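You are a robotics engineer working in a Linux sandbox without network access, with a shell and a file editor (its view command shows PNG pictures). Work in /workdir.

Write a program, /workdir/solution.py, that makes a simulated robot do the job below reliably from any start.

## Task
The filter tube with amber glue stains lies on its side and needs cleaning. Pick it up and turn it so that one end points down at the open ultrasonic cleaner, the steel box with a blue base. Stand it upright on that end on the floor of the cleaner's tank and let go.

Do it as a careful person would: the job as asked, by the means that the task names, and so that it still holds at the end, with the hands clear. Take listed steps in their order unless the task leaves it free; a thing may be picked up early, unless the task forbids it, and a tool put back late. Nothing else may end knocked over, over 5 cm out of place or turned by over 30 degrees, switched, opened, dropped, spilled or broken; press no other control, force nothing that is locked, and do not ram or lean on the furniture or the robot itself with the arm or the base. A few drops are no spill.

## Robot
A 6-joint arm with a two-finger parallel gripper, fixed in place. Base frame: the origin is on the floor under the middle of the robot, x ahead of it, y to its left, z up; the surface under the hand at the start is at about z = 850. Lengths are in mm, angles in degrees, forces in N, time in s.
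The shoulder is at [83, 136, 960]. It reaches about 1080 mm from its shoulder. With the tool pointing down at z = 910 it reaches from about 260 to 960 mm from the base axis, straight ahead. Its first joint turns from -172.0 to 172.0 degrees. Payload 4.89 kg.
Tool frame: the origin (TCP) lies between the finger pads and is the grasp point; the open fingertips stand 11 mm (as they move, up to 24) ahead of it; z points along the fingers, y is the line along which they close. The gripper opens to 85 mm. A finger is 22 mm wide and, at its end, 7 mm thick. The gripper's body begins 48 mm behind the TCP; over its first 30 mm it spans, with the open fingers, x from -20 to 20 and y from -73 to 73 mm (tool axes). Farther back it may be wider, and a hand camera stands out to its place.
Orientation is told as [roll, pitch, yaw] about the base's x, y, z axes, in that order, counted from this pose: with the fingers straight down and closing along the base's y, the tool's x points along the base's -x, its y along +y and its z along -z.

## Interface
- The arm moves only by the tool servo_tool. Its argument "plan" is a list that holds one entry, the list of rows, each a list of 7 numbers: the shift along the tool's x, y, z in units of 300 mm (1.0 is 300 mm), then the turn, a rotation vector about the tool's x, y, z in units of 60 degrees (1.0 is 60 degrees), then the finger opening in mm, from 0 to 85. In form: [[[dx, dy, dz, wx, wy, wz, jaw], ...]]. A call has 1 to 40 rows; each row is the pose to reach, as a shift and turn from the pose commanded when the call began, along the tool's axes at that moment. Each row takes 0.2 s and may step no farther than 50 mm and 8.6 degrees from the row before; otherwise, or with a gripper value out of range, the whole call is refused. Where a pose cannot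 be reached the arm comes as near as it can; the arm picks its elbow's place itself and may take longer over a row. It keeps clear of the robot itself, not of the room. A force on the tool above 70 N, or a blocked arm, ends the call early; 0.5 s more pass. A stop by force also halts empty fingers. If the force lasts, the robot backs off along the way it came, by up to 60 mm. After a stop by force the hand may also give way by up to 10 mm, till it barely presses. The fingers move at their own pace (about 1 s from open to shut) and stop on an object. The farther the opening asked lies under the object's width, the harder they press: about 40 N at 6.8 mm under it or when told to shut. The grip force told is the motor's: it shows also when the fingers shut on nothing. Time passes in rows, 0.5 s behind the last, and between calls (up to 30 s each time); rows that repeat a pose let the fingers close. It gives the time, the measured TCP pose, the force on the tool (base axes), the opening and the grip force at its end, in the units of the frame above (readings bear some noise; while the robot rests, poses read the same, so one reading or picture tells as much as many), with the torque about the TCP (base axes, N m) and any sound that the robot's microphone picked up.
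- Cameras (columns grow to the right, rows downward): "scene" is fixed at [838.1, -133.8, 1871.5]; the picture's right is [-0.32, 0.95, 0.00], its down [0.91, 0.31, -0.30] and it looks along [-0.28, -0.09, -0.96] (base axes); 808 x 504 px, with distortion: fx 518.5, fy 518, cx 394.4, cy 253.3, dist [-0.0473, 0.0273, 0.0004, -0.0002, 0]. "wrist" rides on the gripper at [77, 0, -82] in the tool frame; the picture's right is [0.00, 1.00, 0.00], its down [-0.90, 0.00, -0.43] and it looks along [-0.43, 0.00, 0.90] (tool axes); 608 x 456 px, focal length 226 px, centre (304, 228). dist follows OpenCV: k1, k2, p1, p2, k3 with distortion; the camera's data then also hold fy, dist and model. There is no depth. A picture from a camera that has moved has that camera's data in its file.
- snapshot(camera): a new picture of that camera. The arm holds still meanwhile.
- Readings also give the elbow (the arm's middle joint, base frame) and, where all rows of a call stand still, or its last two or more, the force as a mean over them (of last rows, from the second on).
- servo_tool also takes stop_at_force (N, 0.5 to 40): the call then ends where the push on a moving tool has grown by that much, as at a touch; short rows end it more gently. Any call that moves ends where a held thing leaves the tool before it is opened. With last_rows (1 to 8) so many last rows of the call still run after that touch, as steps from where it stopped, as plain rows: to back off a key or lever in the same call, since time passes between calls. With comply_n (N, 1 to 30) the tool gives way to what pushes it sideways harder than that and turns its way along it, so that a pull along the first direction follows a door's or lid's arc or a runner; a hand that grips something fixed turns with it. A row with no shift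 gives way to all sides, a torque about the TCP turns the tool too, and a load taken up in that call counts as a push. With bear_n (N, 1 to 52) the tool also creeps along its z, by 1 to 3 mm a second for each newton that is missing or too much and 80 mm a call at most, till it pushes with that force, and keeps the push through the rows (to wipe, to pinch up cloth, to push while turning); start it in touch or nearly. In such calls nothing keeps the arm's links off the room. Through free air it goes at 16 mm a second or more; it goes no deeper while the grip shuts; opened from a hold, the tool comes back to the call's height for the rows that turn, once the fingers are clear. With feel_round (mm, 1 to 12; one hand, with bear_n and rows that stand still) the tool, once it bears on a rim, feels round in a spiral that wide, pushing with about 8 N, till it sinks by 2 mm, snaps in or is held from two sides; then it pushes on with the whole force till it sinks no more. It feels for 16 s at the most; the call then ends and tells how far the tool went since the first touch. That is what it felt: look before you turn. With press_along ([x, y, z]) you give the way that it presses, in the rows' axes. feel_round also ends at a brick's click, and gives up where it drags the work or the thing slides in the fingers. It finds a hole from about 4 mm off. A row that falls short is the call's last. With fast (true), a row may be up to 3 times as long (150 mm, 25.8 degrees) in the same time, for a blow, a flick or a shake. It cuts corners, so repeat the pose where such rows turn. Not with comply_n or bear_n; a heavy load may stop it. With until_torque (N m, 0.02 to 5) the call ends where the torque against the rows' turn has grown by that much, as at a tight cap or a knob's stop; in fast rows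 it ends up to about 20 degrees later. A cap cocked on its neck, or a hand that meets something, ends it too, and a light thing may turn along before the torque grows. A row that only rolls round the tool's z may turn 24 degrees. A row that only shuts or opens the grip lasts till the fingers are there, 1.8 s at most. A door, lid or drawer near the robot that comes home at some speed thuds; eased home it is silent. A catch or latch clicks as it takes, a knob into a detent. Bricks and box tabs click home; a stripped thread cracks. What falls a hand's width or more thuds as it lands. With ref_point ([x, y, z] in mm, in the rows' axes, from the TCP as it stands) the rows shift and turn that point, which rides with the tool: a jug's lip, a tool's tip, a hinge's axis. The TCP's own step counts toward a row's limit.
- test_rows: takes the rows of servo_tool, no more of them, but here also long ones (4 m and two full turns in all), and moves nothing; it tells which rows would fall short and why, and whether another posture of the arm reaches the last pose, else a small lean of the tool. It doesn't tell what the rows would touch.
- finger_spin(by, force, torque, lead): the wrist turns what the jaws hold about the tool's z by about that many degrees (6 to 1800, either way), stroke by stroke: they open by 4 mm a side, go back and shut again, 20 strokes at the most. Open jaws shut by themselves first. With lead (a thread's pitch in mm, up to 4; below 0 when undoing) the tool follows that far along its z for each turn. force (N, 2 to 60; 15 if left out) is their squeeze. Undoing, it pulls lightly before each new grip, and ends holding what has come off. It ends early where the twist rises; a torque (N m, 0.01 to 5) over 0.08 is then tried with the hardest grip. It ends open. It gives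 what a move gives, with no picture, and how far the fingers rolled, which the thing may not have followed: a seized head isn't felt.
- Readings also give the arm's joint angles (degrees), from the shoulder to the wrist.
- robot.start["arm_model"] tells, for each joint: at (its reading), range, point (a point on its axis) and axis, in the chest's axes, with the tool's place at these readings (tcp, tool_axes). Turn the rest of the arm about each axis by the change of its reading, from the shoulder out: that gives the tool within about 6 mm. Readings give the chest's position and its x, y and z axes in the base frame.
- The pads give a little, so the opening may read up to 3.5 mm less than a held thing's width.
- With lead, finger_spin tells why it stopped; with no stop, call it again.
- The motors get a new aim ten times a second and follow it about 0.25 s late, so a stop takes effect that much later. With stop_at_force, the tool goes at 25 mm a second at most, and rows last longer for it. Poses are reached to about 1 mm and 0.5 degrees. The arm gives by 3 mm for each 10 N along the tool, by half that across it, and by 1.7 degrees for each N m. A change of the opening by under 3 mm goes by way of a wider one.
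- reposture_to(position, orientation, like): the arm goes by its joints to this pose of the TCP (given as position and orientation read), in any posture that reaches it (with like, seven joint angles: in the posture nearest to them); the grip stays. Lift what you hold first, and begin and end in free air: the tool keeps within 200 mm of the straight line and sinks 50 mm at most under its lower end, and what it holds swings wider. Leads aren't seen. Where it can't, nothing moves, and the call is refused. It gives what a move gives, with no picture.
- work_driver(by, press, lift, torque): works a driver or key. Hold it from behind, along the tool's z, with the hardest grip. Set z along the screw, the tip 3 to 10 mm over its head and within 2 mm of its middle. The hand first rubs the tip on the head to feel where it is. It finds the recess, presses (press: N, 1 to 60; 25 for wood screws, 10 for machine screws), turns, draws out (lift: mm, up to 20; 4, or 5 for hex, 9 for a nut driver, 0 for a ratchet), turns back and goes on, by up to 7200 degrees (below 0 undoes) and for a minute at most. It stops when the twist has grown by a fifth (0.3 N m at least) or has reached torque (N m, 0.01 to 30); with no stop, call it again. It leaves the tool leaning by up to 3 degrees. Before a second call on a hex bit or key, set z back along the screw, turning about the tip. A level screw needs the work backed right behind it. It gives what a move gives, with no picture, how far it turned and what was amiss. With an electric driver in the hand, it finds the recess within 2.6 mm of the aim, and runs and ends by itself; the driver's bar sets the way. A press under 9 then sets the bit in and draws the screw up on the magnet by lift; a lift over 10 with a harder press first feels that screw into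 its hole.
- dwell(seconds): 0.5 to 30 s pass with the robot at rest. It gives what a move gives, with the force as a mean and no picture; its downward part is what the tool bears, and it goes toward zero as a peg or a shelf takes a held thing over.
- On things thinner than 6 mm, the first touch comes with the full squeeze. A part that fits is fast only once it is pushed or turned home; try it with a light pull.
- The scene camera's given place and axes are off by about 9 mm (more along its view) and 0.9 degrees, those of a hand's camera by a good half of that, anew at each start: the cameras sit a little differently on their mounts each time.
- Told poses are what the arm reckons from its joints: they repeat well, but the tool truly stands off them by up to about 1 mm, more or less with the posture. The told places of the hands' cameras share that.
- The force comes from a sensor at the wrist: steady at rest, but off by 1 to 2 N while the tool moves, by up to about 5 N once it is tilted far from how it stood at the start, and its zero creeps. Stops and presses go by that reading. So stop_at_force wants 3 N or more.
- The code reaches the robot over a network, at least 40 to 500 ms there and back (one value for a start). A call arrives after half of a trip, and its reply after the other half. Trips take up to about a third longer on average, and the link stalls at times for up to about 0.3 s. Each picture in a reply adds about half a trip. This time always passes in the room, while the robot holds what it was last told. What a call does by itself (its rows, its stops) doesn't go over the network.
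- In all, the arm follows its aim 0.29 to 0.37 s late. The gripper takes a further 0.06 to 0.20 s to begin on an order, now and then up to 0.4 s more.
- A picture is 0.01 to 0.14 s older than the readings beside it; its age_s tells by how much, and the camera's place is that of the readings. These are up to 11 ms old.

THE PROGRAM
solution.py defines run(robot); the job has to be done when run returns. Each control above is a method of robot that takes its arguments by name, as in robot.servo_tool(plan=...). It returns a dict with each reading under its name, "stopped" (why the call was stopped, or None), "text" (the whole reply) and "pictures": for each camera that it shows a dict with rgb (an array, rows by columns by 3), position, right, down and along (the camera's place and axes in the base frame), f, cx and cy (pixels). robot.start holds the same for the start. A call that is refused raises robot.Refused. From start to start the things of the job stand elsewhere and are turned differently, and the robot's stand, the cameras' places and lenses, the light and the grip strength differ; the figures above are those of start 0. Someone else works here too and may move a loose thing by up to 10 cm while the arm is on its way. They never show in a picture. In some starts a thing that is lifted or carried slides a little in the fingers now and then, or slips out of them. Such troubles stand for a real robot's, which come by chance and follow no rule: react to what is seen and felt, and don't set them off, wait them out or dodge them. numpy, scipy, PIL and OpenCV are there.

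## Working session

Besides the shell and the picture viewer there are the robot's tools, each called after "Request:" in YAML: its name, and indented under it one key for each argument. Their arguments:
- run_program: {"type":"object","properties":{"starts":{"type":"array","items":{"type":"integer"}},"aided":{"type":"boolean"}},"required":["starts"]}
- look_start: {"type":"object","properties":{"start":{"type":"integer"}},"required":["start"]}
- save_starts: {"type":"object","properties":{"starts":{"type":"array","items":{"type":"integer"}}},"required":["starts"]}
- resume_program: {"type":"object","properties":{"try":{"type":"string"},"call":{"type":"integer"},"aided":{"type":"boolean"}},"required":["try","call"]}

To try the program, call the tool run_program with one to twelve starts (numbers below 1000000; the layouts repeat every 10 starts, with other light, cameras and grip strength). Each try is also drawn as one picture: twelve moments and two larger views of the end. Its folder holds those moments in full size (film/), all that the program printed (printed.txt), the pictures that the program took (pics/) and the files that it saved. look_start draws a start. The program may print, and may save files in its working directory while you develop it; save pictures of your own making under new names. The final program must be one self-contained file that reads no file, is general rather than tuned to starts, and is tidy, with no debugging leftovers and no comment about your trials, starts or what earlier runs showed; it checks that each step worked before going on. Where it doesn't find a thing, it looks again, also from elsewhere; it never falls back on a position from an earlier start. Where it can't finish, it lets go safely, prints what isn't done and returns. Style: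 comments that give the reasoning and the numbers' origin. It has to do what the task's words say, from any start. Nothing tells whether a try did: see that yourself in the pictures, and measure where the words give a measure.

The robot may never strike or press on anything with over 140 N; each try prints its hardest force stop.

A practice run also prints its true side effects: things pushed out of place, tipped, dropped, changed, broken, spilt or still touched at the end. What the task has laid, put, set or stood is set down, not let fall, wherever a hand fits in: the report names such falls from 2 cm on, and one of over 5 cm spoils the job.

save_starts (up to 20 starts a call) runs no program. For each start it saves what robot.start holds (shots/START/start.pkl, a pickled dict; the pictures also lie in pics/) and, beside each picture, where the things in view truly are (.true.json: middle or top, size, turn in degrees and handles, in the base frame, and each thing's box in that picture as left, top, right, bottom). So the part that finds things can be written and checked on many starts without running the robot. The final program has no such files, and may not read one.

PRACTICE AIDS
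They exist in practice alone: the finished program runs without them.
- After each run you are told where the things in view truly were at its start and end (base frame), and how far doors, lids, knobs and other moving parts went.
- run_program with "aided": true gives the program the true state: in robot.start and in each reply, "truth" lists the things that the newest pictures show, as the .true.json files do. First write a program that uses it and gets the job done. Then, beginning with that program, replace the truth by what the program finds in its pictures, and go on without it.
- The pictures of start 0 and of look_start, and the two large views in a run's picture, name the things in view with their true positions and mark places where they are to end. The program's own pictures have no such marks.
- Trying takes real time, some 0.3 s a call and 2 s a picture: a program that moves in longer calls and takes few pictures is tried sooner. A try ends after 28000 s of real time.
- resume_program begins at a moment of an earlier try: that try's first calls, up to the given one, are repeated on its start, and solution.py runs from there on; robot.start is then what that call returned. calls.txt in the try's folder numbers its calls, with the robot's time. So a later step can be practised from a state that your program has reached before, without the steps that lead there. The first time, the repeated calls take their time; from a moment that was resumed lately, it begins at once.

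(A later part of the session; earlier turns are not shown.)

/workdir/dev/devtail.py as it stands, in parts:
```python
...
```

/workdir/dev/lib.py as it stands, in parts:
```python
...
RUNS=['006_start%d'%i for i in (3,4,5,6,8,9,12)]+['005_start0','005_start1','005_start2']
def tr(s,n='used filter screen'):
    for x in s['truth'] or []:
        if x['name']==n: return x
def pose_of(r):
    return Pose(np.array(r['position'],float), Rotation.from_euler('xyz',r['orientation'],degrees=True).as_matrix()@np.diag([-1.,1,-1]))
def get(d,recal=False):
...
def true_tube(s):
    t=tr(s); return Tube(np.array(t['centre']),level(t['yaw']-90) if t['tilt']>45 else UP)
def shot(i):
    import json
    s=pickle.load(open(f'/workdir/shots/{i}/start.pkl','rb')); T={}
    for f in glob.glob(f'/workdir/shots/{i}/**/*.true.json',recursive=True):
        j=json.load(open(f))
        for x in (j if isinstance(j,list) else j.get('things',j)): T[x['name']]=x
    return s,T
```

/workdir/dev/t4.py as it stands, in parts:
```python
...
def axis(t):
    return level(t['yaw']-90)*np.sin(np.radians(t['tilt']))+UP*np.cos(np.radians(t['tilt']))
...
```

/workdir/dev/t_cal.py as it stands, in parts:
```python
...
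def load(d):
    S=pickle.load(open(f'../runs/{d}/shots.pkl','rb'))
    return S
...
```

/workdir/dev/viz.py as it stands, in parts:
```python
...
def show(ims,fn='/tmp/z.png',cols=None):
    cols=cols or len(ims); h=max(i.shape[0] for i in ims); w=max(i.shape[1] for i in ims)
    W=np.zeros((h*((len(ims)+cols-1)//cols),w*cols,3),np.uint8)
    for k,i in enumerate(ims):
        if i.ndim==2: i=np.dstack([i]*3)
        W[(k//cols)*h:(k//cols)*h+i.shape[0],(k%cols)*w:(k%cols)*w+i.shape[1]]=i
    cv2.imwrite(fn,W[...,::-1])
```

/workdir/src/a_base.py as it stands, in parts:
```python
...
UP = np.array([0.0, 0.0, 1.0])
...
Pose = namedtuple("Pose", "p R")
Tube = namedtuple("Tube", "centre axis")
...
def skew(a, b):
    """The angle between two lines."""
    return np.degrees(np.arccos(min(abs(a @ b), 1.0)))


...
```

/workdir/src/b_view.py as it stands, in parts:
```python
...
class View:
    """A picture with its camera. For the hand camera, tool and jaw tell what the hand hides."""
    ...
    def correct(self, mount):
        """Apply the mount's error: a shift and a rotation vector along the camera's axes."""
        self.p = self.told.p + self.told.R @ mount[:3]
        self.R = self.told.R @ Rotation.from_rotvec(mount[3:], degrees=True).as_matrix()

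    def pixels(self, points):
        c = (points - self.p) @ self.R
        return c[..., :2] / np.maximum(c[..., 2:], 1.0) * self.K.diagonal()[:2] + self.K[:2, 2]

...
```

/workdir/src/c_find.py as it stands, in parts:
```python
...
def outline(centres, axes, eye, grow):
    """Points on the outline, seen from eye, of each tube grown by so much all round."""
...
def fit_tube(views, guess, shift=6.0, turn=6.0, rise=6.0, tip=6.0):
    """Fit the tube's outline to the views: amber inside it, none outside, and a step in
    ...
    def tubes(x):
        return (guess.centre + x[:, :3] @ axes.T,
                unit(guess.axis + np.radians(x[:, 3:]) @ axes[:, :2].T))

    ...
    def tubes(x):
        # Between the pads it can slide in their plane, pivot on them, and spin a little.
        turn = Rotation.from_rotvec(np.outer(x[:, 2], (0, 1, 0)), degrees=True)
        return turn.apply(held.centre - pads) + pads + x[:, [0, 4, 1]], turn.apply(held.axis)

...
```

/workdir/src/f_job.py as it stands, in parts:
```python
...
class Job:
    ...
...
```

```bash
                 for t in np.linspace(0, 1, rows + 1)[1:]]
        return self.follow(poses, stop_at_force=touch) if touch else self.follow(poses + [goal])

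    def grip(self, jaw):
        self.jaw = float(jaw)
        self.follow([self.aim] * 2)

    def look(self, camera="wrist"):
        picture = self.robot.snapshot(camera=camera)["pictures"][camera]
        if camera == "scene":
            return View(picture)
        view = View(picture, self.pose, self.reply["width"])
        view.correct(self.mount)
        return view


# ---------------------------------------------------------------- the job

STEREO = 45.0       # shift between the pictures of a height scan


class Job:
    def __init__(self, robot):
        self.hand, self.planner = Hand(robot), Planner(robot.start)
        self.calibrated = False
        self.cleaner = None
        self.points = np.zeros((0, 3))      # edges of all things but the tube and the cleaner
        self.home = None                    # where the tube first lay
        self.last_seen = None               # where it was last seen, or should have come to rest
        self.held = None                    # where it sits in the hand, in the tool frame

    # -- getting about

    def body(self):
        points = np.vstack(hand_points(self.hand.jaw if self.held is None else 2 * RADIUS))
        return points if self.held is None else np.vstack([points, tube_points(self.held)])

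    def check(self, arrived):
        if self.held is not None and not self.hand.holds:
            self.last_seen, self.held = to_base(self.held, self.hand.pose), None
            raise Setback("the tube slipped out of the fingers")
        if not arrived:
            raise Setback(f"the arm did not get where it should ({self.hand.reply['stopped']})")

    def travel(self, goal):
        path = self.planner.route(self.hand.aim, goal, self.body())
        if path is None:
            raise Setback("there is no clear way for the arm")
        # Keep only as many of the postures as rows of at most 35 mm and 7 degrees need.
        poses = [self.planner.arm.posture(q)[0] for q in path]
        rows = [self.hand.aim]
        for pose, following in zip(poses, poses[1:]):
            if np.linalg.norm(following.p - rows[-1].p) > 35 or turn_between(following.R, rows[-1].R) > 7:
                rows.append(pose)
        self.check(self.hand.follow(rows[1:] + [goal, goal]))

    def rise(self, height):
        """Go straight up to this height, or as near to it as the arm reaches."""
        start, lift = self.hand.aim, 0.0
        while start.p[2] + lift < height and self.planner.arm.joints(raised(start, lift + 10)) is not None:
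            lift += 10
        if lift:
            self.check(self.hand.line(raised(start, lift)))

    def views_of(self, target, height, turn, lean, shifts=(np.zeros(3),)):
        views = []
        for pose in self.planner.lookout(target, height, turn, lean, shifts, self.body()):
            self.travel(pose)
            views.append(self.hand.look())
        return views

    def scan(self, target, height, turn, lean, more=()):
        """Views of the target, and the edge points that the first three of them give."""
        outward = heading(target - self.planner.arm.base)
        shifts = [np.zeros(3), -STEREO * level(outward), STEREO * level(outward + 90), *more]
        views = self.views_of(target, height, turn, lean, shifts)
        points = edge_points(*views[:3])
        # The robot's own foot and shoulder show in some views.
        return views, points[np.linalg.norm((points - self.planner.arm.base)[:, :2], axis=1) > 250]

    def remember(self, points):
        self.points = np.vstack([self.points, points[~around_cleaner(points, self.cleaner)]])
        self.planner.room = Room(self.points, self.cleaner)

    # -- looking

    def search(self, spot):
        """Yield the places that spot(view, middle, reach) finds: first in the scene camera's
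        picture, then with the hand camera from ever farther round. The scene camera looks
        again each time, as the arm may have hidden the thing."""
        arm, bearing = self.planner.arm, heading(self.hand.pose.p - self.planner.arm.base)
        yield from spot(self.hand.look("scene"), arm.base, 1100)
        for turn in (0, -40, 40, -80, 80):
            target = (arm.base + 650 * level(bearing + turn)) * (1, 1, 0) + BENCH * UP
            yield from spot(self.views_of(target, 520, 0, 15)[0], target, 600)
            yield from spot(self.hand.look("scene"), arm.base, 1100)

    def calibrate(self):
        """Look at one busy part of the bench from four sides, which fixes the camera's mount."""
        base, scene = self.planner.arm.base, self.hand.look("scene")
        spots = spot_tubes(scene, BENCH + RADIUS, base, 1100)[:1] + spot_cleaners(scene, base, 1100)[:1]
        toward = sum(unit(point - base) for _, point, _ in spots)
        target = (base + 560 * level(heading(toward))) * (1, 1, 0) + BENCH * UP
        views = [self.views_of(target, 490, turn, lean)[0]
                 for turn, lean in ((-160, 10), (-80, 30), (0, 30), (80, 30))]
        self.hand.mount, self.calibrated = calibrate(views), True

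    def find_cleaner(self):
        def spot(view, middle, reach):
            # Other things' edges reach a score of 0.5, the cleaner's 0.6 to 1.
            return [find for find in spot_cleaners(view, middle, reach)[:2] if find[0] > 0.55]

        for _, point, _ in self.search(spot):
            views, points = self.scan(point, 320, 0, 15)
            _, point, yaw = spot_cleaners(views[0], point, 250)[0]
            cleaner, score = fit_cleaner(views, Cleaner(point, yaw))
            self.cleaner = turn_to_lid(cleaner, points) if score > 0.35 else None
            if self.cleaner is not None:
                self.points = np.zeros((0, 3))
                self.remember(points)
                return
        raise Setback("the cleaner was not found")

    def study(self, guess):
        """The tube's pose from close views of a place, or None if it is not there."""
        views, points = self.scan(guess.centre, 450, 80, 12)
        self.remember(points)
        score, point, head = spot_tubes(views[0], guess.centre[2], guess.centre, 200)[0]
        if score > 0.5:
            guess = Tube(point, level(head))
        # Views from both sides of the tube give its height and its tilt.
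        side = 100 * level(heading(guess.axis) + 90)
        views, points = self.scan(guess.centre, 250, 0, 20, (side, -side))
        fits = [fit_tube(views, fit_tube(views, g, 8, 8, 10, 10)[0], 2, 2, 3, 3)
                for g in [guess] + guess_tubes(views[0], points, guess.centre)]
        fits = [(tube, score) for tube, score in fits if score > 0.4 and is_blotched(views[0], tube)]
        if not fits:
            return None
        tube = max(fits, key=lambda fit: fit[1])[0]
        if abs(tube.axis[2]) < 0.06:    # within the fit's error of lying flat
            tube = fit_tube(views, Tube(tube.centre, level(heading(tube.axis))), 1, 1, 2, 0)[0]
        # The close scan replaces the low points near the tube: it may have lain there before.
        stale = np.linalg.norm((self.points - tube.centre)[:, :2], axis=1) < 170
        self.points = self.points[~(stale & (self.points[:, 2] < BENCH + 42))]
        self.points = self.points[off_axis(self.points, tube) > RADIUS + 10]
        self.remember(points[off_axis(points, tube) > RADIUS + 5])
        return tube

    def find_tube(self):
        def spot(view, middle, reach):
            # The stained disc reaches a score of 0.45, the tube 0.6 to 0.8.
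            found = spot_tubes(view, BENCH + RADIUS, middle, reach)
            guesses = [Tube(point, level(head)) for score, point, head in found if score > 0.5]
            if self.last_seen is not None and not guesses:
                guesses, self.last_seen = [self.last_seen], None
            return guesses

        for guess in self.search(spot):
            tube = self.study(guess)
            if tube is not None:
                return tube
        raise Setback("the tube was not found")

    def stands(self, tube):
        inside = abs((tube.centre - self.cleaner.centre) @ cleaner_axes(self.cleaner))[:2] < TANK
        # A free tube can't rest at a few degrees: it stands, or else leans by more than 10.
        return inside.all() and skew(tube.axis, UP) < 7 and abs(tube.centre[2] - FLOOR - HALF) < 8

    # -- handling

    def confirm(self, tube, slack):
        """Look whether the tube is still where it was, and give its pose and the view."""
        view = self.hand.look()
        seen, score = fit_tube([view], tube, slack / 2, slack / 2, 0, 0)
        if score < 0.4 or np.linalg.norm(seen.centre - tube.centre) > slack or skew(seen.axis, tube.axis) > slack:
            raise Setback("the tube is not where it was")
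        return seen, view

    def free_side(self, tube, pose):
        """Which way along the closing line leads away from a wall beside the tube: 1, -1 or 0."""
        ahead, across = np.cross(pose.R[:, 1], UP), pose.R[:, 1]
        beside = [[pose.p + x * ahead + side * y * across for x in range(-40, 41, 2)] for side in (1, -1)
                  for y in np.arange(19, 34, 1.5)]
        heights = self.planner.room.height(np.reshape(beside, (-1, 3))).reshape(2, 10, -1)
        walls = np.median(heights.max(1), axis=1) - (tube.centre[2] - RADIUS)
        return int(walls[1] > 4) - int(walls[0] > 4)

    def pick(self, tube, grasp):
        """Take the tube and lift it off. Gives a view of it in the hand."""
        hand = self.hand
        self.travel(raised(grasp.pose, 120))
        hand.grip(JAW)
        self.check(hand.line(raised(grasp.pose, HOVER), 5, touch=8))
        seen, _ = self.confirm(tube, 6)
        grip = grasp.pose.p - tube.centre
        pose = Pose(grasp.pose.p + seen.centre - tube.centre
                    + (grip @ tube.axis) * (seen.axis - tube.axis), grasp.pose.R)

        # Beside a wall only the pad fits in, not its thicker backing. So go half way down,
        # roll the tube 11 mm off the wall, and only then go on to the full depth.
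        away = self.free_side(seen, pose) * pose.R[:, 1]
        self.check(hand.line(Pose(pose.p + 2.5 * away + HOVER * UP, pose.R)))
        hand.line(Pose(pose.p + 2.5 * away + 9 * UP, pose.R), 3, touch=5)
        if hand.pose.p[2] > pose.p[2] + BITE + 4:
            raise Setback("the fingers met something on their way down")
        if away.any():
            hand.line(Pose(hand.aim.p + 8.5 * away + UP, pose.R), 3, touch=6)
        if not hand.line(Pose(hand.aim.p * (1, 1, 0) + pose.p[2] * UP, pose.R), 1.5, touch=4):
            hand.line(raised(hand.aim, 1.5))
        if hand.pose.p[2] > pose.p[2] + BITE - 4:
            raise Setback("the fingers did not get past the tube's middle")
        seen, _ = self.confirm(seen, 16)

        hand.grip(0)
        if not hand.holds:
            raise Setback("the fingers did not shut on the tube")
        # Shutting has centred the tube and turned it into line, but has left its height and tilt.
        held = to_tool(seen, hand.pose)
        seen, view = self.confirm(to_base(Tube(held.centre * (1, 0, 1), unit(held.axis * (1, 0, 1))), hand.pose), 8)
        held = to_tool(seen, hand.pose)
        self.held = Tube(held.centre, held.axis * np.sign(held.axis @ grasp.held.axis))
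        self.check(hand.line(raised(hand.aim, HOVER), 8))
        return view

    def let_go(self, jaw, lift):
        """Open the fingers and draw them straight up, off the tube."""
        self.last_seen, self.held = to_base(self.held, self.hand.pose), None
        self.hand.grip(jaw)
        self.check(self.hand.line(raised(self.hand.aim, 45), 5, touch=8))
        self.check(self.hand.line(raised(self.hand.aim, lift - 45)))

    def feel_down(self, pose, above, below):
        """Lower the held tube toward the pose; whether it touched within these bounds of it."""
        free = self.hand.line(raised(pose, above), 5, touch=6)
        self.check(True)
        touched = free and not self.hand.line(raised(pose, -below), 1.5, touch=4)
        self.check(True)
        return touched

    def track(self, gripped):
        """Look how the tube sits in the hand now. Gives the view."""
        view = self.hand.look()
        held, alike = follow_slide(*gripped, view)
        if alike < 0.7:     # a true match gives 0.9 and more
            raise Setback("the tube's pose in the hand is not clear")
        self.held = held
        return view

    def stand(self, gripped):
        """Carry the tube over the tank, turned upright, set it on the floor and let go."""
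        self.rise(RIM + 60)
        self.track(gripped)
        heads = self.cleaner.yaw + np.arange(0, 360, 15)
        for _ in range(6):
            pose, gap = self.planner.place(self.held, self.cleaner, heads)
            if gap < 2:
                raise Setback("the hand would not clear the cleaner with the tube held like this")
            heads = heading(pose.R[:, 2]) + np.array([0, -8, 8])
            self.travel(raised(pose, OVER))
            view = self.track(gripped)
            seen, score = fit_cleaner([view], self.cleaner, 2, 1)
            if score < 0.25 or np.linalg.norm(seen.centre - self.cleaner.centre) > 12:
                self.cleaner = None
                raise Setback("the cleaner is not where it was")
            tube = to_base(self.held, pose)
            # It would topple from 14 degrees on (its width over its length).
            if skew(tube.axis, UP) < 3 and abs(tube.centre[2] - FLOOR - HALF) < 4:
                if self.feel_down(pose, 12, 10):
                    return self.let_go(RELEASE, OVER)
                self.check(self.hand.line(raised(pose, OVER), 10))
                self.track(gripped)
        raise Setback("the tube did not come down on the tank's floor")

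    def lay_down(self):
        """Lay the held tube down where it can be taken anew."""
        self.rise(RIM + 60)
        pose = self.planner.lay_down(self.held, self.home, self.cleaner)
        if pose is None:
            raise Setback("there is no clear place to lay the tube down")
        self.travel(raised(pose, 120))
        self.check(self.hand.line(raised(pose, 60)))
        self.feel_down(pose, 12, 10)
        self.let_go(JAW, 120)

    def verify(self):
        """Look from two sides whether the tube stands where it was let go."""
        tube = self.last_seen
        self.planner.room = Room(np.vstack([self.points, tube_points(tube)]), self.cleaner)
        side = 80 * level(self.cleaner.yaw)
        front = -40 * level(self.cleaner.yaw + 90)
        views = self.views_of(tube.centre, 290, 0, 15, (front + side, front - side))
        seen, score = fit_tube(views, Tube(tube.centre, UP), 3, 2, 3, 2)
        if score < 0.3 or not self.stands(seen):
            raise Setback("the tube did not stay upright")

    def attempt(self):
        """One go at the job from whatever state things are in; True when it is done."""
        if self.held is not None:
            self.lay_down()
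        if self.hand.jaw < JAW:
            self.hand.grip(JAW)
        self.rise(RIM + 60 if self.cleaner else SKY)
        self.hand.grip(85)
        if not self.calibrated:
            self.calibrate()
        if self.cleaner is None:
            self.planner.room = Room(np.zeros((0, 3)), None, RIM + LID)
            self.find_cleaner()
        tube = self.last_seen = self.find_tube()
        if self.stands(tube):
            return True
        self.home = self.home or tube
        grasp = self.planner.final_grasp(tube, self.cleaner) or self.planner.any_grasp(tube)
        if grasp is None:
            raise Setback("the fingers can't get at the tube where it lies")
        view = self.pick(tube, grasp)
        if not grasp.final:
            self.lay_down()
            return False
        self.stand((view, self.held))
        self.verify()
        return True


def run(robot):
    job = Job(robot)
    for _ in range(9):
        try:
            if job.attempt():
                print("Done: the tube stands upright on the floor of the cleaner's tank.")
                return
        except Setback as setback:
            print(f"Setback: {setback}.")
    print("Not done: the tube does not stand in the cleaner's tank.")
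E
sed -i 's/from functools import cached_property/from functools import cached_property, lru_cache/' a_base.py
cd ../dev; cat > devtail.py <<'E'


# ======== dev only
import pickle as _pk, time as _t, traceback as _tb, builtins as _b
_LOG=[]
def _f(x):
    if isinstance(x,Pose): return 'P%s h%.0f l%.0f s%d'%(x.p.round(1),heading(x.R[:,2]),skew(x.R[:,2],UP),np.sign(x.R[2,0]))
    if isinstance(x,Tube): return 'T%s h%.1f e%.1f'%(x.centre.round(1),heading(x.axis),np.degrees(np.arcsin(np.clip(x.axis[2],-1,1))))
    if isinstance(x,Cleaner): return 'C%s %.1f'%(x.centre.round(1),x.yaw)
    if isinstance(x,(tuple,list)): return '('+', '.join(_f(y) for y in x[:4])+')'
    if isinstance(x,np.ndarray): return str(x.round(2)) if x.size<8 else 'arr%s'%(x.shape,)
    if isinstance(x,(float,np.floating)): return '%.2f'%x
    if isinstance(x,View): return 'view'
    return str(x)
def _wrap(ns,name):
    f=ns[name] if isinstance(ns,dict) else getattr(ns,name)
    def g(*a,**k):
        t=_t.process_time(); r=f(*a,**k); _LOG.append('  %s -> %s [%.1fs]'%(name,_f(r),_t.process_time()-t)); return r
    if isinstance(ns,dict): ns[name]=g
    else: setattr(ns,name,g)
for _n in 'calibrate spot_tubes spot_cleaners fit_tube fit_cleaner follow_slide turn_to_lid is_blotched guess_tubes edge_points'.split(): _wrap(globals(),_n)
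for _n in 'final_grasp any_grasp lay_down place route'.split(): _wrap(Planner,_n)
for _n in 'study free_side feel_down'.split(): _wrap(Job,_n)
class _Rec:
    def __init__(s,r): s.r=r; s.start=r.start; s.Refused=r.Refused; s.calls=[('start',{},dict(r.start))]
    def __getattr__(s,n):
        def g(**k):
            try: l=getattr(s.r,n)(**k)
            except s.Refused as e: _LOG.append('REFUSED %s'%e); raise
            s.calls.append((n,k,dict(l)))
            if n=='snapshot':
                t=[x for x in l.get('truth') or [] if x['name']=='used filter screen']
                _LOG.append('%d snap %s %s'%(len(s.calls)-1,k['camera'],(t[0]['centre'],t[0]['yaw'],t[0]['tilt']) if t else ''))
            else:
                extra=[x for x in l['text'].split('\n') if not x.startswith(('clock','position','orient','ft_f','torque','width','grip_f','joint','elbow','chest','truth'))]
                _LOG.append('%d t%.1f n%d %s F%s T%s w%s q%s %s'%(len(s.calls)-1,l['clock'],len(k.get('plan',[[]])[0]),l['position'],l['ft_force'],l['torque'],l['width'],[int(q) for i,q in enumerate(l['joint angles']) if i!=2],' '.join(extra)[:160]))
            return l
        return g
def print(*a):
    _LOG.append('PRINT '+' '.join(map(str,a))); _b.print(*a)
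_run=run
def run(robot):
    r=_Rec(robot)
    try: _run(r)
    except Exception:
        _LOG.append(_tb.format_exc()); _b.print(_tb.format_exc()[-600:])
    finally:
        if not getattr(robot,'replay',0):
            open('log.txt','w').write('\n'.join(_LOG)); _pk.dump(r.calls,open('calls.pkl','wb'))
E
cat > build.sh <<'E'
#!/bin/sh
# build.sh [dev|final] [extra]
cd /workdir
if [ "$1" = final ]; then cat src/*.py > solution.py; else cat src/*.py dev/devtail.py $2 > solution.py; fi
python -c "import ast;ast.parse(open('solution.py').read())"; wc -l solution.py
E
chmod +x build.sh; ./build.sh dev
cat > t12.py <<'E'
from lib import *
for d in RUNS[:7]:
    W,x=get(d); s,T=shot(int(d.split('start')[1])); pl=Planner(s)
    c=[tr(s,'ultrasonic cleaner') for s in W.values() if tr(s,'ultrasonic cleaner')][0]; cl=Cleaner(np.array([*c['centre'][:2],1044]),c['yaw'])
    tube=true_tube(W['s:start'])
    P=np.vstack([edge_points(*[W['w:'+k+e]['v'] for e in ('','v','u')]) for k in (('s1','s2') if '12' not in d else ('s2',))])
    if '12' in d: P=np.vstack([P,box_points((415,-590,999),(450,0,1000),2)])
    P=P[(off_axis(P,tube)>20)&~around_cleaner(P,cl)&(np.hypot(P[:,0]-60,P[:,1])>250)]
    t=time.time(); pl.room=Room(P,cl); t1=time.time()
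    G=pl.grasps(tube,(58,54,62,66,48),(42,46)); t2=time.time()
    g=pl.final_grasp(tube,cl); t3=time.time()
    print(d,len(G),'%.1f %.1f %.1f'%(t1-t,t2-t1,t3-t2))
    if g:
        p,gap=pl.place(g.held,cl,cl.yaw+np.arange(0,360,15))
        print('  ',g.pose.p,heading(g.pose.R[:,2]).round(),skew(g.pose.R[:,2],UP).round(),g.pose.R[2,0]>0,g.held.centre,'gap',pl.gap([g.pose],hand_points(40)[1]),pl.arm.joints(g.pose),'| place',gap,heading(p.R[:,2]).round(),pl.arm.joints(p))
    if '12' in d:
        for l in (26,32): print(l,pl.gap([Pose(tube.centre+(-42,0,12),leaning(0,l))],hand_points(40)[1]))
E
python t12.py
```

```text
1255 solution.py
006_start3 64 0.1 0.2 1.3
   [ 487.53 -574.53  881.03] 135.0 32.0 True [32.1   0.   35.43] gap 14.873313852161989 [-61.23  57.43  40.05  66.52  98.52 -13.86] | place 7.214787196347458 45.0 [-30.67  22.76  99.88 144.24  34.75 -64.27]
006_start4 14 0.1 0.2 0.4
   [ 523.53 -538.53  881.03] 143.0 32.0 True [32.1  -0.   35.43] gap 13.964960850081683 [-56.62  55.95  42.99  68.46 100.25 -16.82] | place 10.70295072812082 49.0 [-25.19  28.28  91.89 143.72  35.32 -61.89]
006_start5 119 0.0 0.2 1.8
   [ 523.53 -538.53  881.03] 135.0 32.0 True [32.1  -0.   35.43] gap 16.41369414555487 [-57.82  56.49  41.77  66.91  96.75 -10.92] | place 7.214787196347263 76.0 [ -29.66   33.73   70.54   80.9    35.26 -117.87]
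006_start6 42 0.1 0.1 0.3
   [763.    39.   881.03] 0.0 32.0 True [28.71  0.   33.31] gap 11.815672738311378 [ -9.56  30.34 108.04 170.02  84.95 171.87] | place 8.936714146377664 37.0 [ 37.78  39.71  80.72 178.43  90.66   0.41]
006_start8 138 0.1 0.2 1.9
   [751.   -61.   881.03] -180.0 32.0 True [32.1  -0.   35.43] gap 12.546091251026457 [-13.65  53.25  47.93  69.91  97.18 -11.64] | place 7.214787196347263 80.0 [ 22.22  24.41 102.34 167.22  44.15 -40.06]
006_start9 56 0.0 0.2 1.8
   [724.3  355.3  881.03] 45.0 32.0 True [28.71 -0.   33.31] gap 13.760116367901427 [ 12.51  34.97  98.31 161.08  73.46 151.63] | place 4.329423395336606 27.0 [ 76.42  21.92 108.32 176.4  130.09  31.74]
006_start12 32 0.1 0.1 0.5
   [ 759.  -561.   881.2] 0.0 28.0 True [34.42  0.   33.25] gap 17.80618819480427 [-53.31  53.44  58.84 129.9   67.89 130.16] | place 9.386705750218365 -125.0 [  5.73  37.06  61.61  47.85 132.   151.4 ]
26 17.480066619881857
32 3.543176665000054
```

```bash
cd /workdir; sed -i 's/^LINK = 48.0 .*/LINK = 55.0         # radius of the arm'"'"'s links, with the 6 mm by which its model may be off/' src/e_plan.py
dev/build.sh dev
```

```text
1255 solution.py
```

Request:
run_program:
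  starts: [1]
  aided: true

```text
start 1: the program ran to its end; ended at 187 s after 132 calls; force stops 0; side effects: none; picture: runs/007_start1/film.png
truly, at the start (base frame, mm): used filter screen middle [526.0, -542.0, 868.0], turned 45.0 degrees; ultrasonic cleaner plug middle [692.0, 114.0, 950.0], turned 45.0 degrees; coil tester plug middle [458.0, -119.0, 950.0], turned 45.0 degrees
truly, at the end (base frame, mm): used filter screen middle [810.0, -79.0, 1003.0], turned 139.0 degrees; wine-red-ring seal kit middle [176.0, -601.0, 859.0], turned 45.0 degrees
truly, parts that move: coil test key slides from 0 (shut) to 2 (open) mm: -0 at the start, -0 to -0 on the way, -0 at the end; encoder wheel crank turns from 0 (shut) to 360 (open) degrees: 0 at the start, 0 to 0 on the way, 0 at the end; cleaner lid turns from 0 (shut) to 105 (open) degrees: 105 at the start, 105 to 105 on the way, 105 at the end; cleaner start key slides from 0 (shut) to 2 (open) mm: -0 at the start, -0 to -0 on the way, -0 at the end; cleaner timer dial turns from 0 (shut) to 180 (open) degrees: 0 at the start, 0 to 0 on the way, 0 at the end; counter zero key slides from 0 (shut) to 2 (open) mm: -0 at the start, -0 to -0 on the way, -0 at the end; nozzle case lid turns from 0 (shut) to 170 (open) degrees: -0 at the start, -0 to -0 on the way, -0 at the end; needle case lid turns from 0 (shut) to 170 (open) degrees: -0 at the start, -0 to -0 on the way, -0 at the end
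Setback: the tube did not stay upright.
Setback: the arm did not get where it should (None).
Setback: the arm did not get where it should (None).
Setback: the arm did not get where it should (None).
Setback: the arm did not get where it should (None).
Setback: the arm did not get where it should (None).
Setback: the arm did not get where it should (None).
Setback: the arm did not get where it should (None).
Setback: the arm did not get where it should (None).
Not done: the tube does not stand in the cleaner's tank.
```

```bash
cd /workdir; cut -c1-210 runs/007_start1/log.txt | head -170
```

```text
cut: runs/007_start1/log.txt: No such file or directory
```

View /workdir/runs/007_start1/film.png

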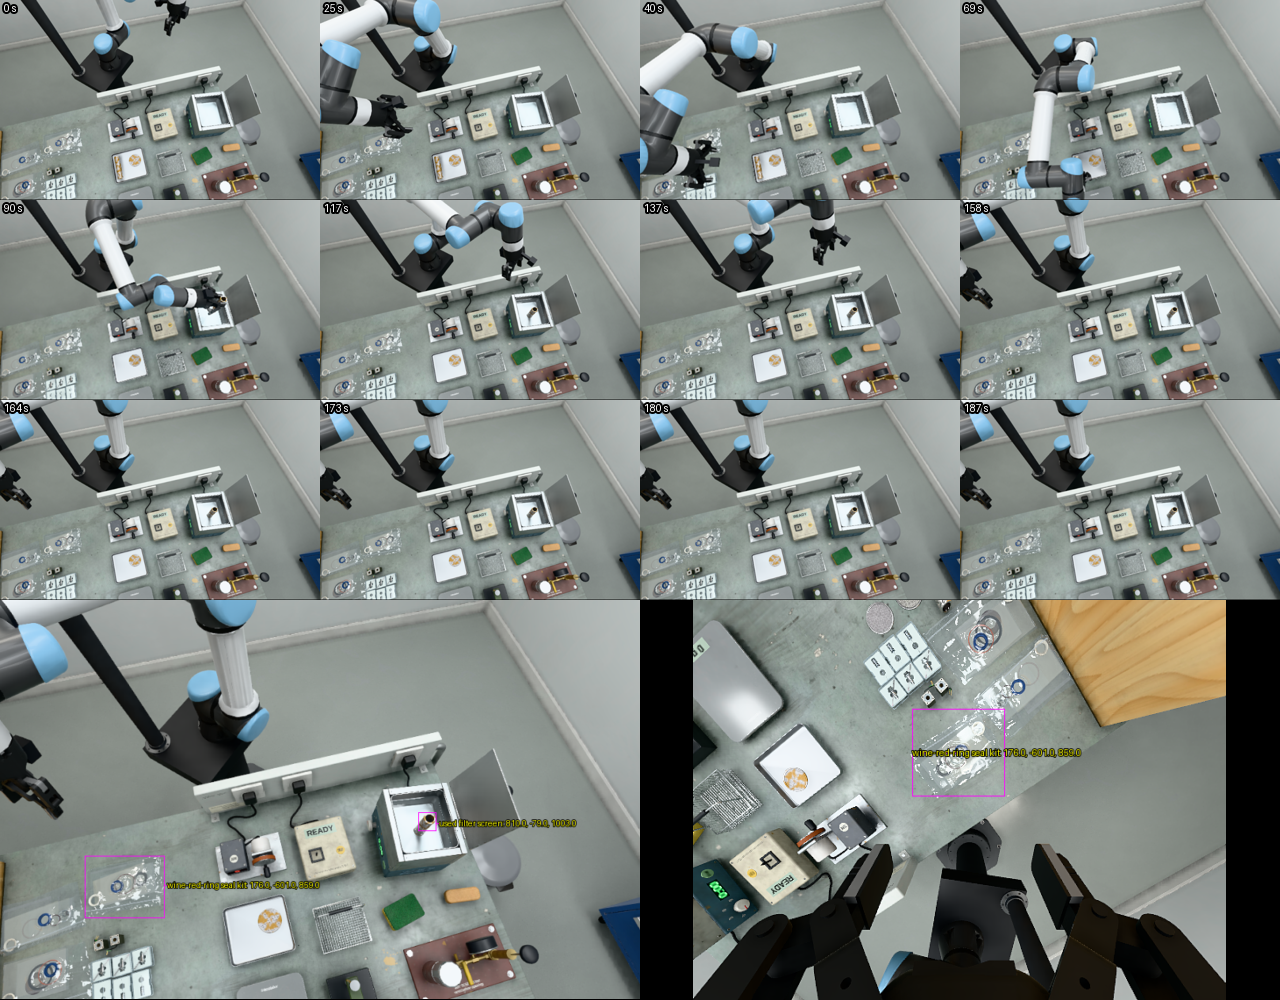

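```bash
cd /workdir/runs/007_start1; ls . film | head -40; ls pics | tr '\n' ' ' | cut -c1-1500; echo; sed -n '1,6p;70,115p' calls.txt | cut -c1-220
```

```text
.:
calls.txt
film
film.png
pics
printed.txt
solution.py

film:
00_0s.png
01_25s.png
02_40s.png
03_69s.png
04_90s.png
05_117s.png
06_137s.png
07_158s.png
08_164s.png
09_173s.png
10_180s.png
11_187s.png
000_scene.json 000_scene.png 000_wrist.json 000_wrist.png 003_scene.json 003_scene.png 005_wrist.json 005_wrist.png 008_wrist.json 008_wrist.png 012_wrist.json 012_wrist.png 014_wrist.json 014_wrist.png 015_scene.json 015_scene.png 017_wrist.json 017_wrist.png 020_wrist.json 020_wrist.png 022_wrist.json 022_wrist.png 023_scene.json 023_scene.png 026_wrist.json 026_wrist.png 028_wrist.json 028_wrist.png 030_wrist.json 030_wrist.png 033_wrist.json 033_wrist.png 035_wrist.json 035_wrist.png 037_wrist.json 037_wrist.png 039_wrist.json 039_wrist.png 042_wrist.json 042_wrist.png 048_wrist.json 048_wrist.png 055_wrist.json 055_wrist.png 058_wrist.json 058_wrist.png 061_wrist.json 061_wrist.png 064_wrist.json 064_wrist.png 074_wrist.json 074_wrist.png 076_wrist.json 076_wrist.png 078_scene.json 078_scene.png 080_wrist.json 080_wrist.png 082_wrist.json 082_wrist.png 084_wrist.json 084_wrist.png 087_wrist.json 087_wrist.png 089_wrist.json 089_wrist.png 091_wrist.json 091_wrist.png 093_wrist.json 093_wrist.png 096_wrist.json 096_wrist.png 098_wrist.json 098_wrist.png 099_scene.json 099_scene.png 101_wrist.json 101_wrist.png 102_scene.json 102_scene.png 104_wrist.json 104_wrist.png 105_scene.json 105_scene.png 109_scene.json 109_scene.png 111_wrist.json 111_wrist.png 112_scene.json 112_scene.png 115_scene.json 115_scene.png 117_wrist.json 117_wrist.png 118_scene.json 118_scene.png 121_scene.json 121_scene.png 123_wrist.json 123_wrist.png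 124_scene.json 124_scene.png 127_scene.json 127_sc

1 1.4 s servo_tool
2 2.5 s servo_tool
3 2.6 s snapshot
4 7.2 s servo_tool
5 7.3 s snapshot
6 11.7 s servo_tool
70 122.4 s snapshot
71 125.3 s servo_tool
72 125.5 s snapshot
73 126.8 s servo_tool
74 126.8 s snapshot
75 128.4 s servo_tool
76 128.4 s snapshot
77 130.4 s servo_tool
78 130.4 s snapshot
79 133.0 s servo_tool
80 133.0 s snapshot
81 136.5 s servo_tool
82 136.6 s snapshot
83 136.8 s snapshot
84 140.9 s servo_tool
85 140.9 s snapshot
86 141.1 s snapshot
87 147.8 s servo_tool
88 147.9 s snapshot
89 148.1 s snapshot
90 157.2 s servo_tool
91 158.3 s servo_tool
92 158.3 s snapshot
93 159.8 s servo_tool
94 159.9 s snapshot
95 160.1 s snapshot
96 161.4 s servo_tool
97 162.5 s servo_tool
98 162.6 s snapshot
99 164.1 s servo_tool
100 164.1 s snapshot
101 164.3 s snapshot
102 165.7 s servo_tool
103 166.8 s servo_tool
104 166.8 s snapshot
105 168.3 s servo_tool
106 168.3 s snapshot
107 168.6 s snapshot
108 169.9 s servo_tool
109 171.0 s servo_tool
110 171.0 s snapshot
111 172.5 s servo_tool
112 172.6 s snapshot
113 172.8 s snapshot
114 174.1 s servo_tool
115 175.2 s servo_tool
```

```bash
cd /workdir/dev; sed -i "s/if not getattr(robot,'replay',0):/if not globals().get('_REPLAY'):/" devtail.py; cat ../runs/007_start1/pics/074_wrist.json | tr -d ' \n' | cut -c1-600; echo; cat >> lib.py <<'E'
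def picview(d,name,jaw=85,mount=None):
    import json
    j=json.load(open(f'/workdir/runs/{d}/pics/{name}.json')); j['rgb']=cv2.imread(f'/workdir/runs/{d}/pics/{name}.png')[...,::-1]
    if 'scene' in name: return View(j)
    s=pickle.load(open('/workdir/shots/0/start.pkl','rb')); v0=View(s['pictures']['wrist']); t0=pose_of(s); v=View(j)
    R=v.R@v0.R.T@t0.R; v=View(j,Pose(v.p-R@((v0.p-t0.p)@t0.R),R),jaw)
    if mount is not None: v.correct(mount)
    return v
def draw(v,tubes,zoom=1,box=None):
    im=cv2.resize(v.rgb,None,fx=zoom,fy=zoom,interpolation=cv2.INTER_CUBIC)
    for t,c in zip(tubes,[(255,0,255),(0,255,0),(0,255,255),(255,0,0)]*3):
        for p in v.pixels(outline(t.centre[None],t.axis[None],v.p,0))[0]: cv2.circle(im,tuple(((p+.5)*zoom).astype(int).tolist()),1,c,-1)
    if box:
        x,y=(v.pixels(tubes[0].centre)*zoom).astype(int); im=cv2.getRectSubPix(im,(box,box),(float(x),float(y)))
    return im
E
cat > t13.py <<'E'
from lib import *
d='007_start1'
m=calibrate([picview(d,n+'_wrist') for n in ('005','008','012','014')]); print(m)
V=[picview(d,n+'_wrist',52,m) for n in ('074','076')]
T=Tube(np.array([810,-79,1003.]),UP)
f=fit_tube(V,T,3,2,3,2); print(f)
ims=[draw(v,[T,f[0]],3,450) for v in V]+[V[0].rgb]
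for r in RUNS:
    W,x=get(r)
    if 'w:check' in W and tr(W['w:check']):
        v=W['w:check']['v']; T=true_tube(W['w:check']); f=fit_tube([v],T,3,2,3,2); print(r,f[0].centre-T.centre,skew(f[0].axis,UP),f[1]); ims.append(draw(v,[T,f[0]],3,450))
show(ims[:9],cols=3)
E
python t13.py
```

```text
{"position":[794.9,-159.8,1293.6],"right":[-0.1026,-0.9947,0.001],"down":[-0.9788,0.1011,0.1782],"along":[-0.1773,0.0173,-0.984],"f":226.0,"cx":304.0,"cy":228.0,"age_s":0.019}

[-0.07 -3.47 -0.98 -0.1  -0.14  0.06]
(Tube(centre=array([ 810.82,  -79.97, 1013.97]), axis=array([-0.  , -0.01,  1.  ])), 0.6024459600448608)
006_start4 [  8.35  11.6  -12.74] 4.540156894844046 0.740986704826355
006_start8 [-5.78 18.57  9.61] 31.276922596584324 1.1475129127502441
006_start9 [14.08 18.74 -1.25] 20.24323498849993 0.6926546096801758
005_start0 [ 13.04   6.35 -14.26] 3.6927176023773103 0.6760478615760803
005_start1 [20.94 16.63 -3.43] 29.296787824855453 1.1126859188079834
005_start2 [-20.38 -34.56 -25.94] 29.462849295067027 1.1272727251052856
```

View /tmp/z.png

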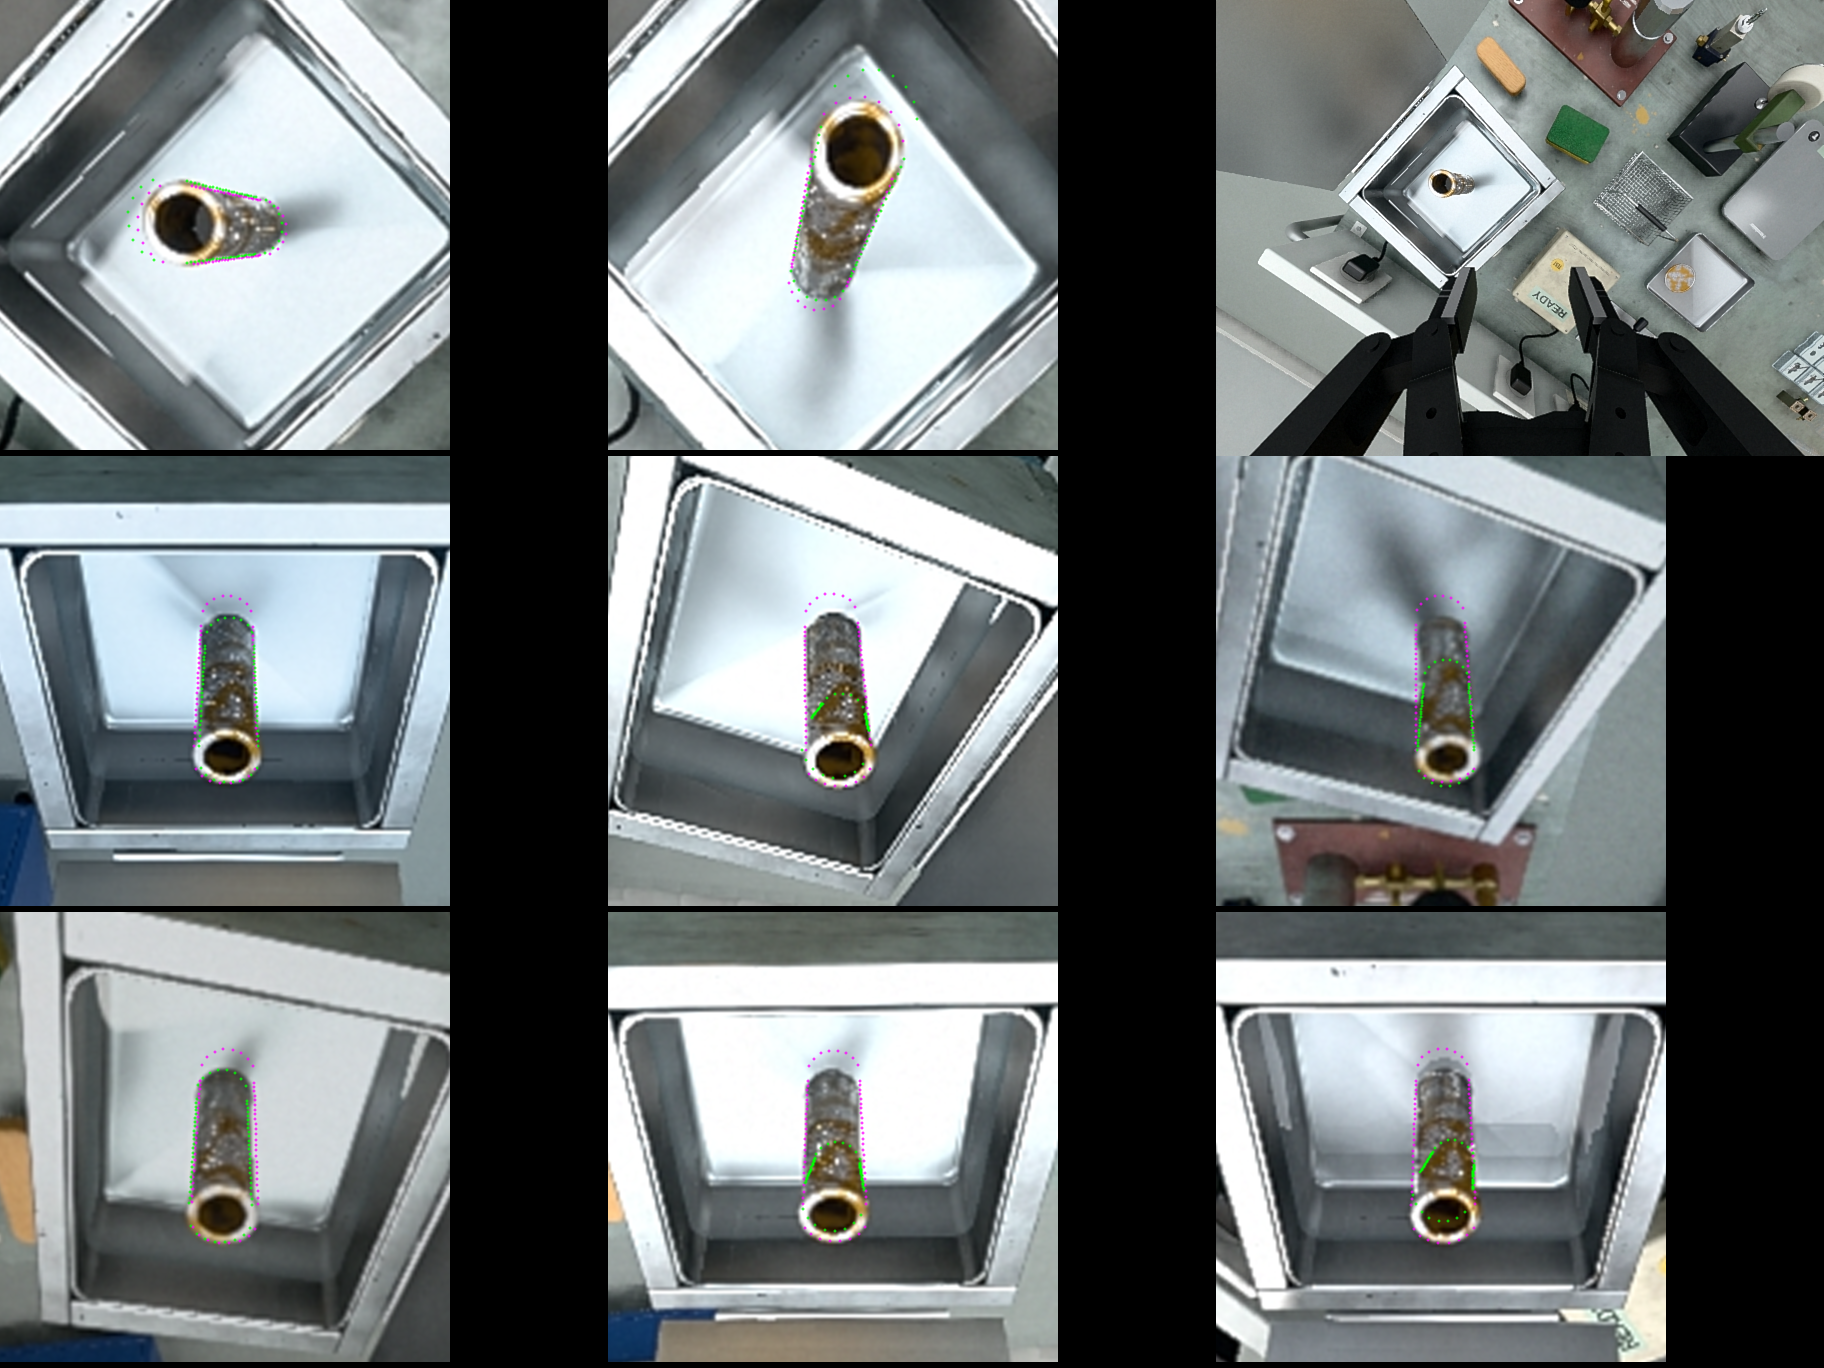

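```bash
cd /workdir/dev; cat > t14.py <<'E'
from lib import *
ims=[]
for i in (0,2,5,9,6,13):
    s,T=shot(i); v=View(s['pictures']['scene']); im=v.rgb.copy()
    for x in range(-300,201,100):
        for y in range(-300,301,100):
            p=v.pixels(np.array([x,y,800.]))
            if abs(p).max()<2000: cv2.circle(im,tuple(p.astype(int).tolist()),2,(255,0,0) if x==0 and y==0 else (255,255,0),-1)
    ims.append(im); print(i,v.p)
show(ims,cols=2)
E
python t14.py
```

```text
0 [ 838.1 -133.8 1871.5]
2 [ 800.5   15.8 2282.4]
5 [ 864.7 -195.7 1868.5]
9 [ 368.8  396.6 1946.8]
6 [ 781.4  564.5 1899.2]
13 [ 814.   -63.1 1870.7]
```

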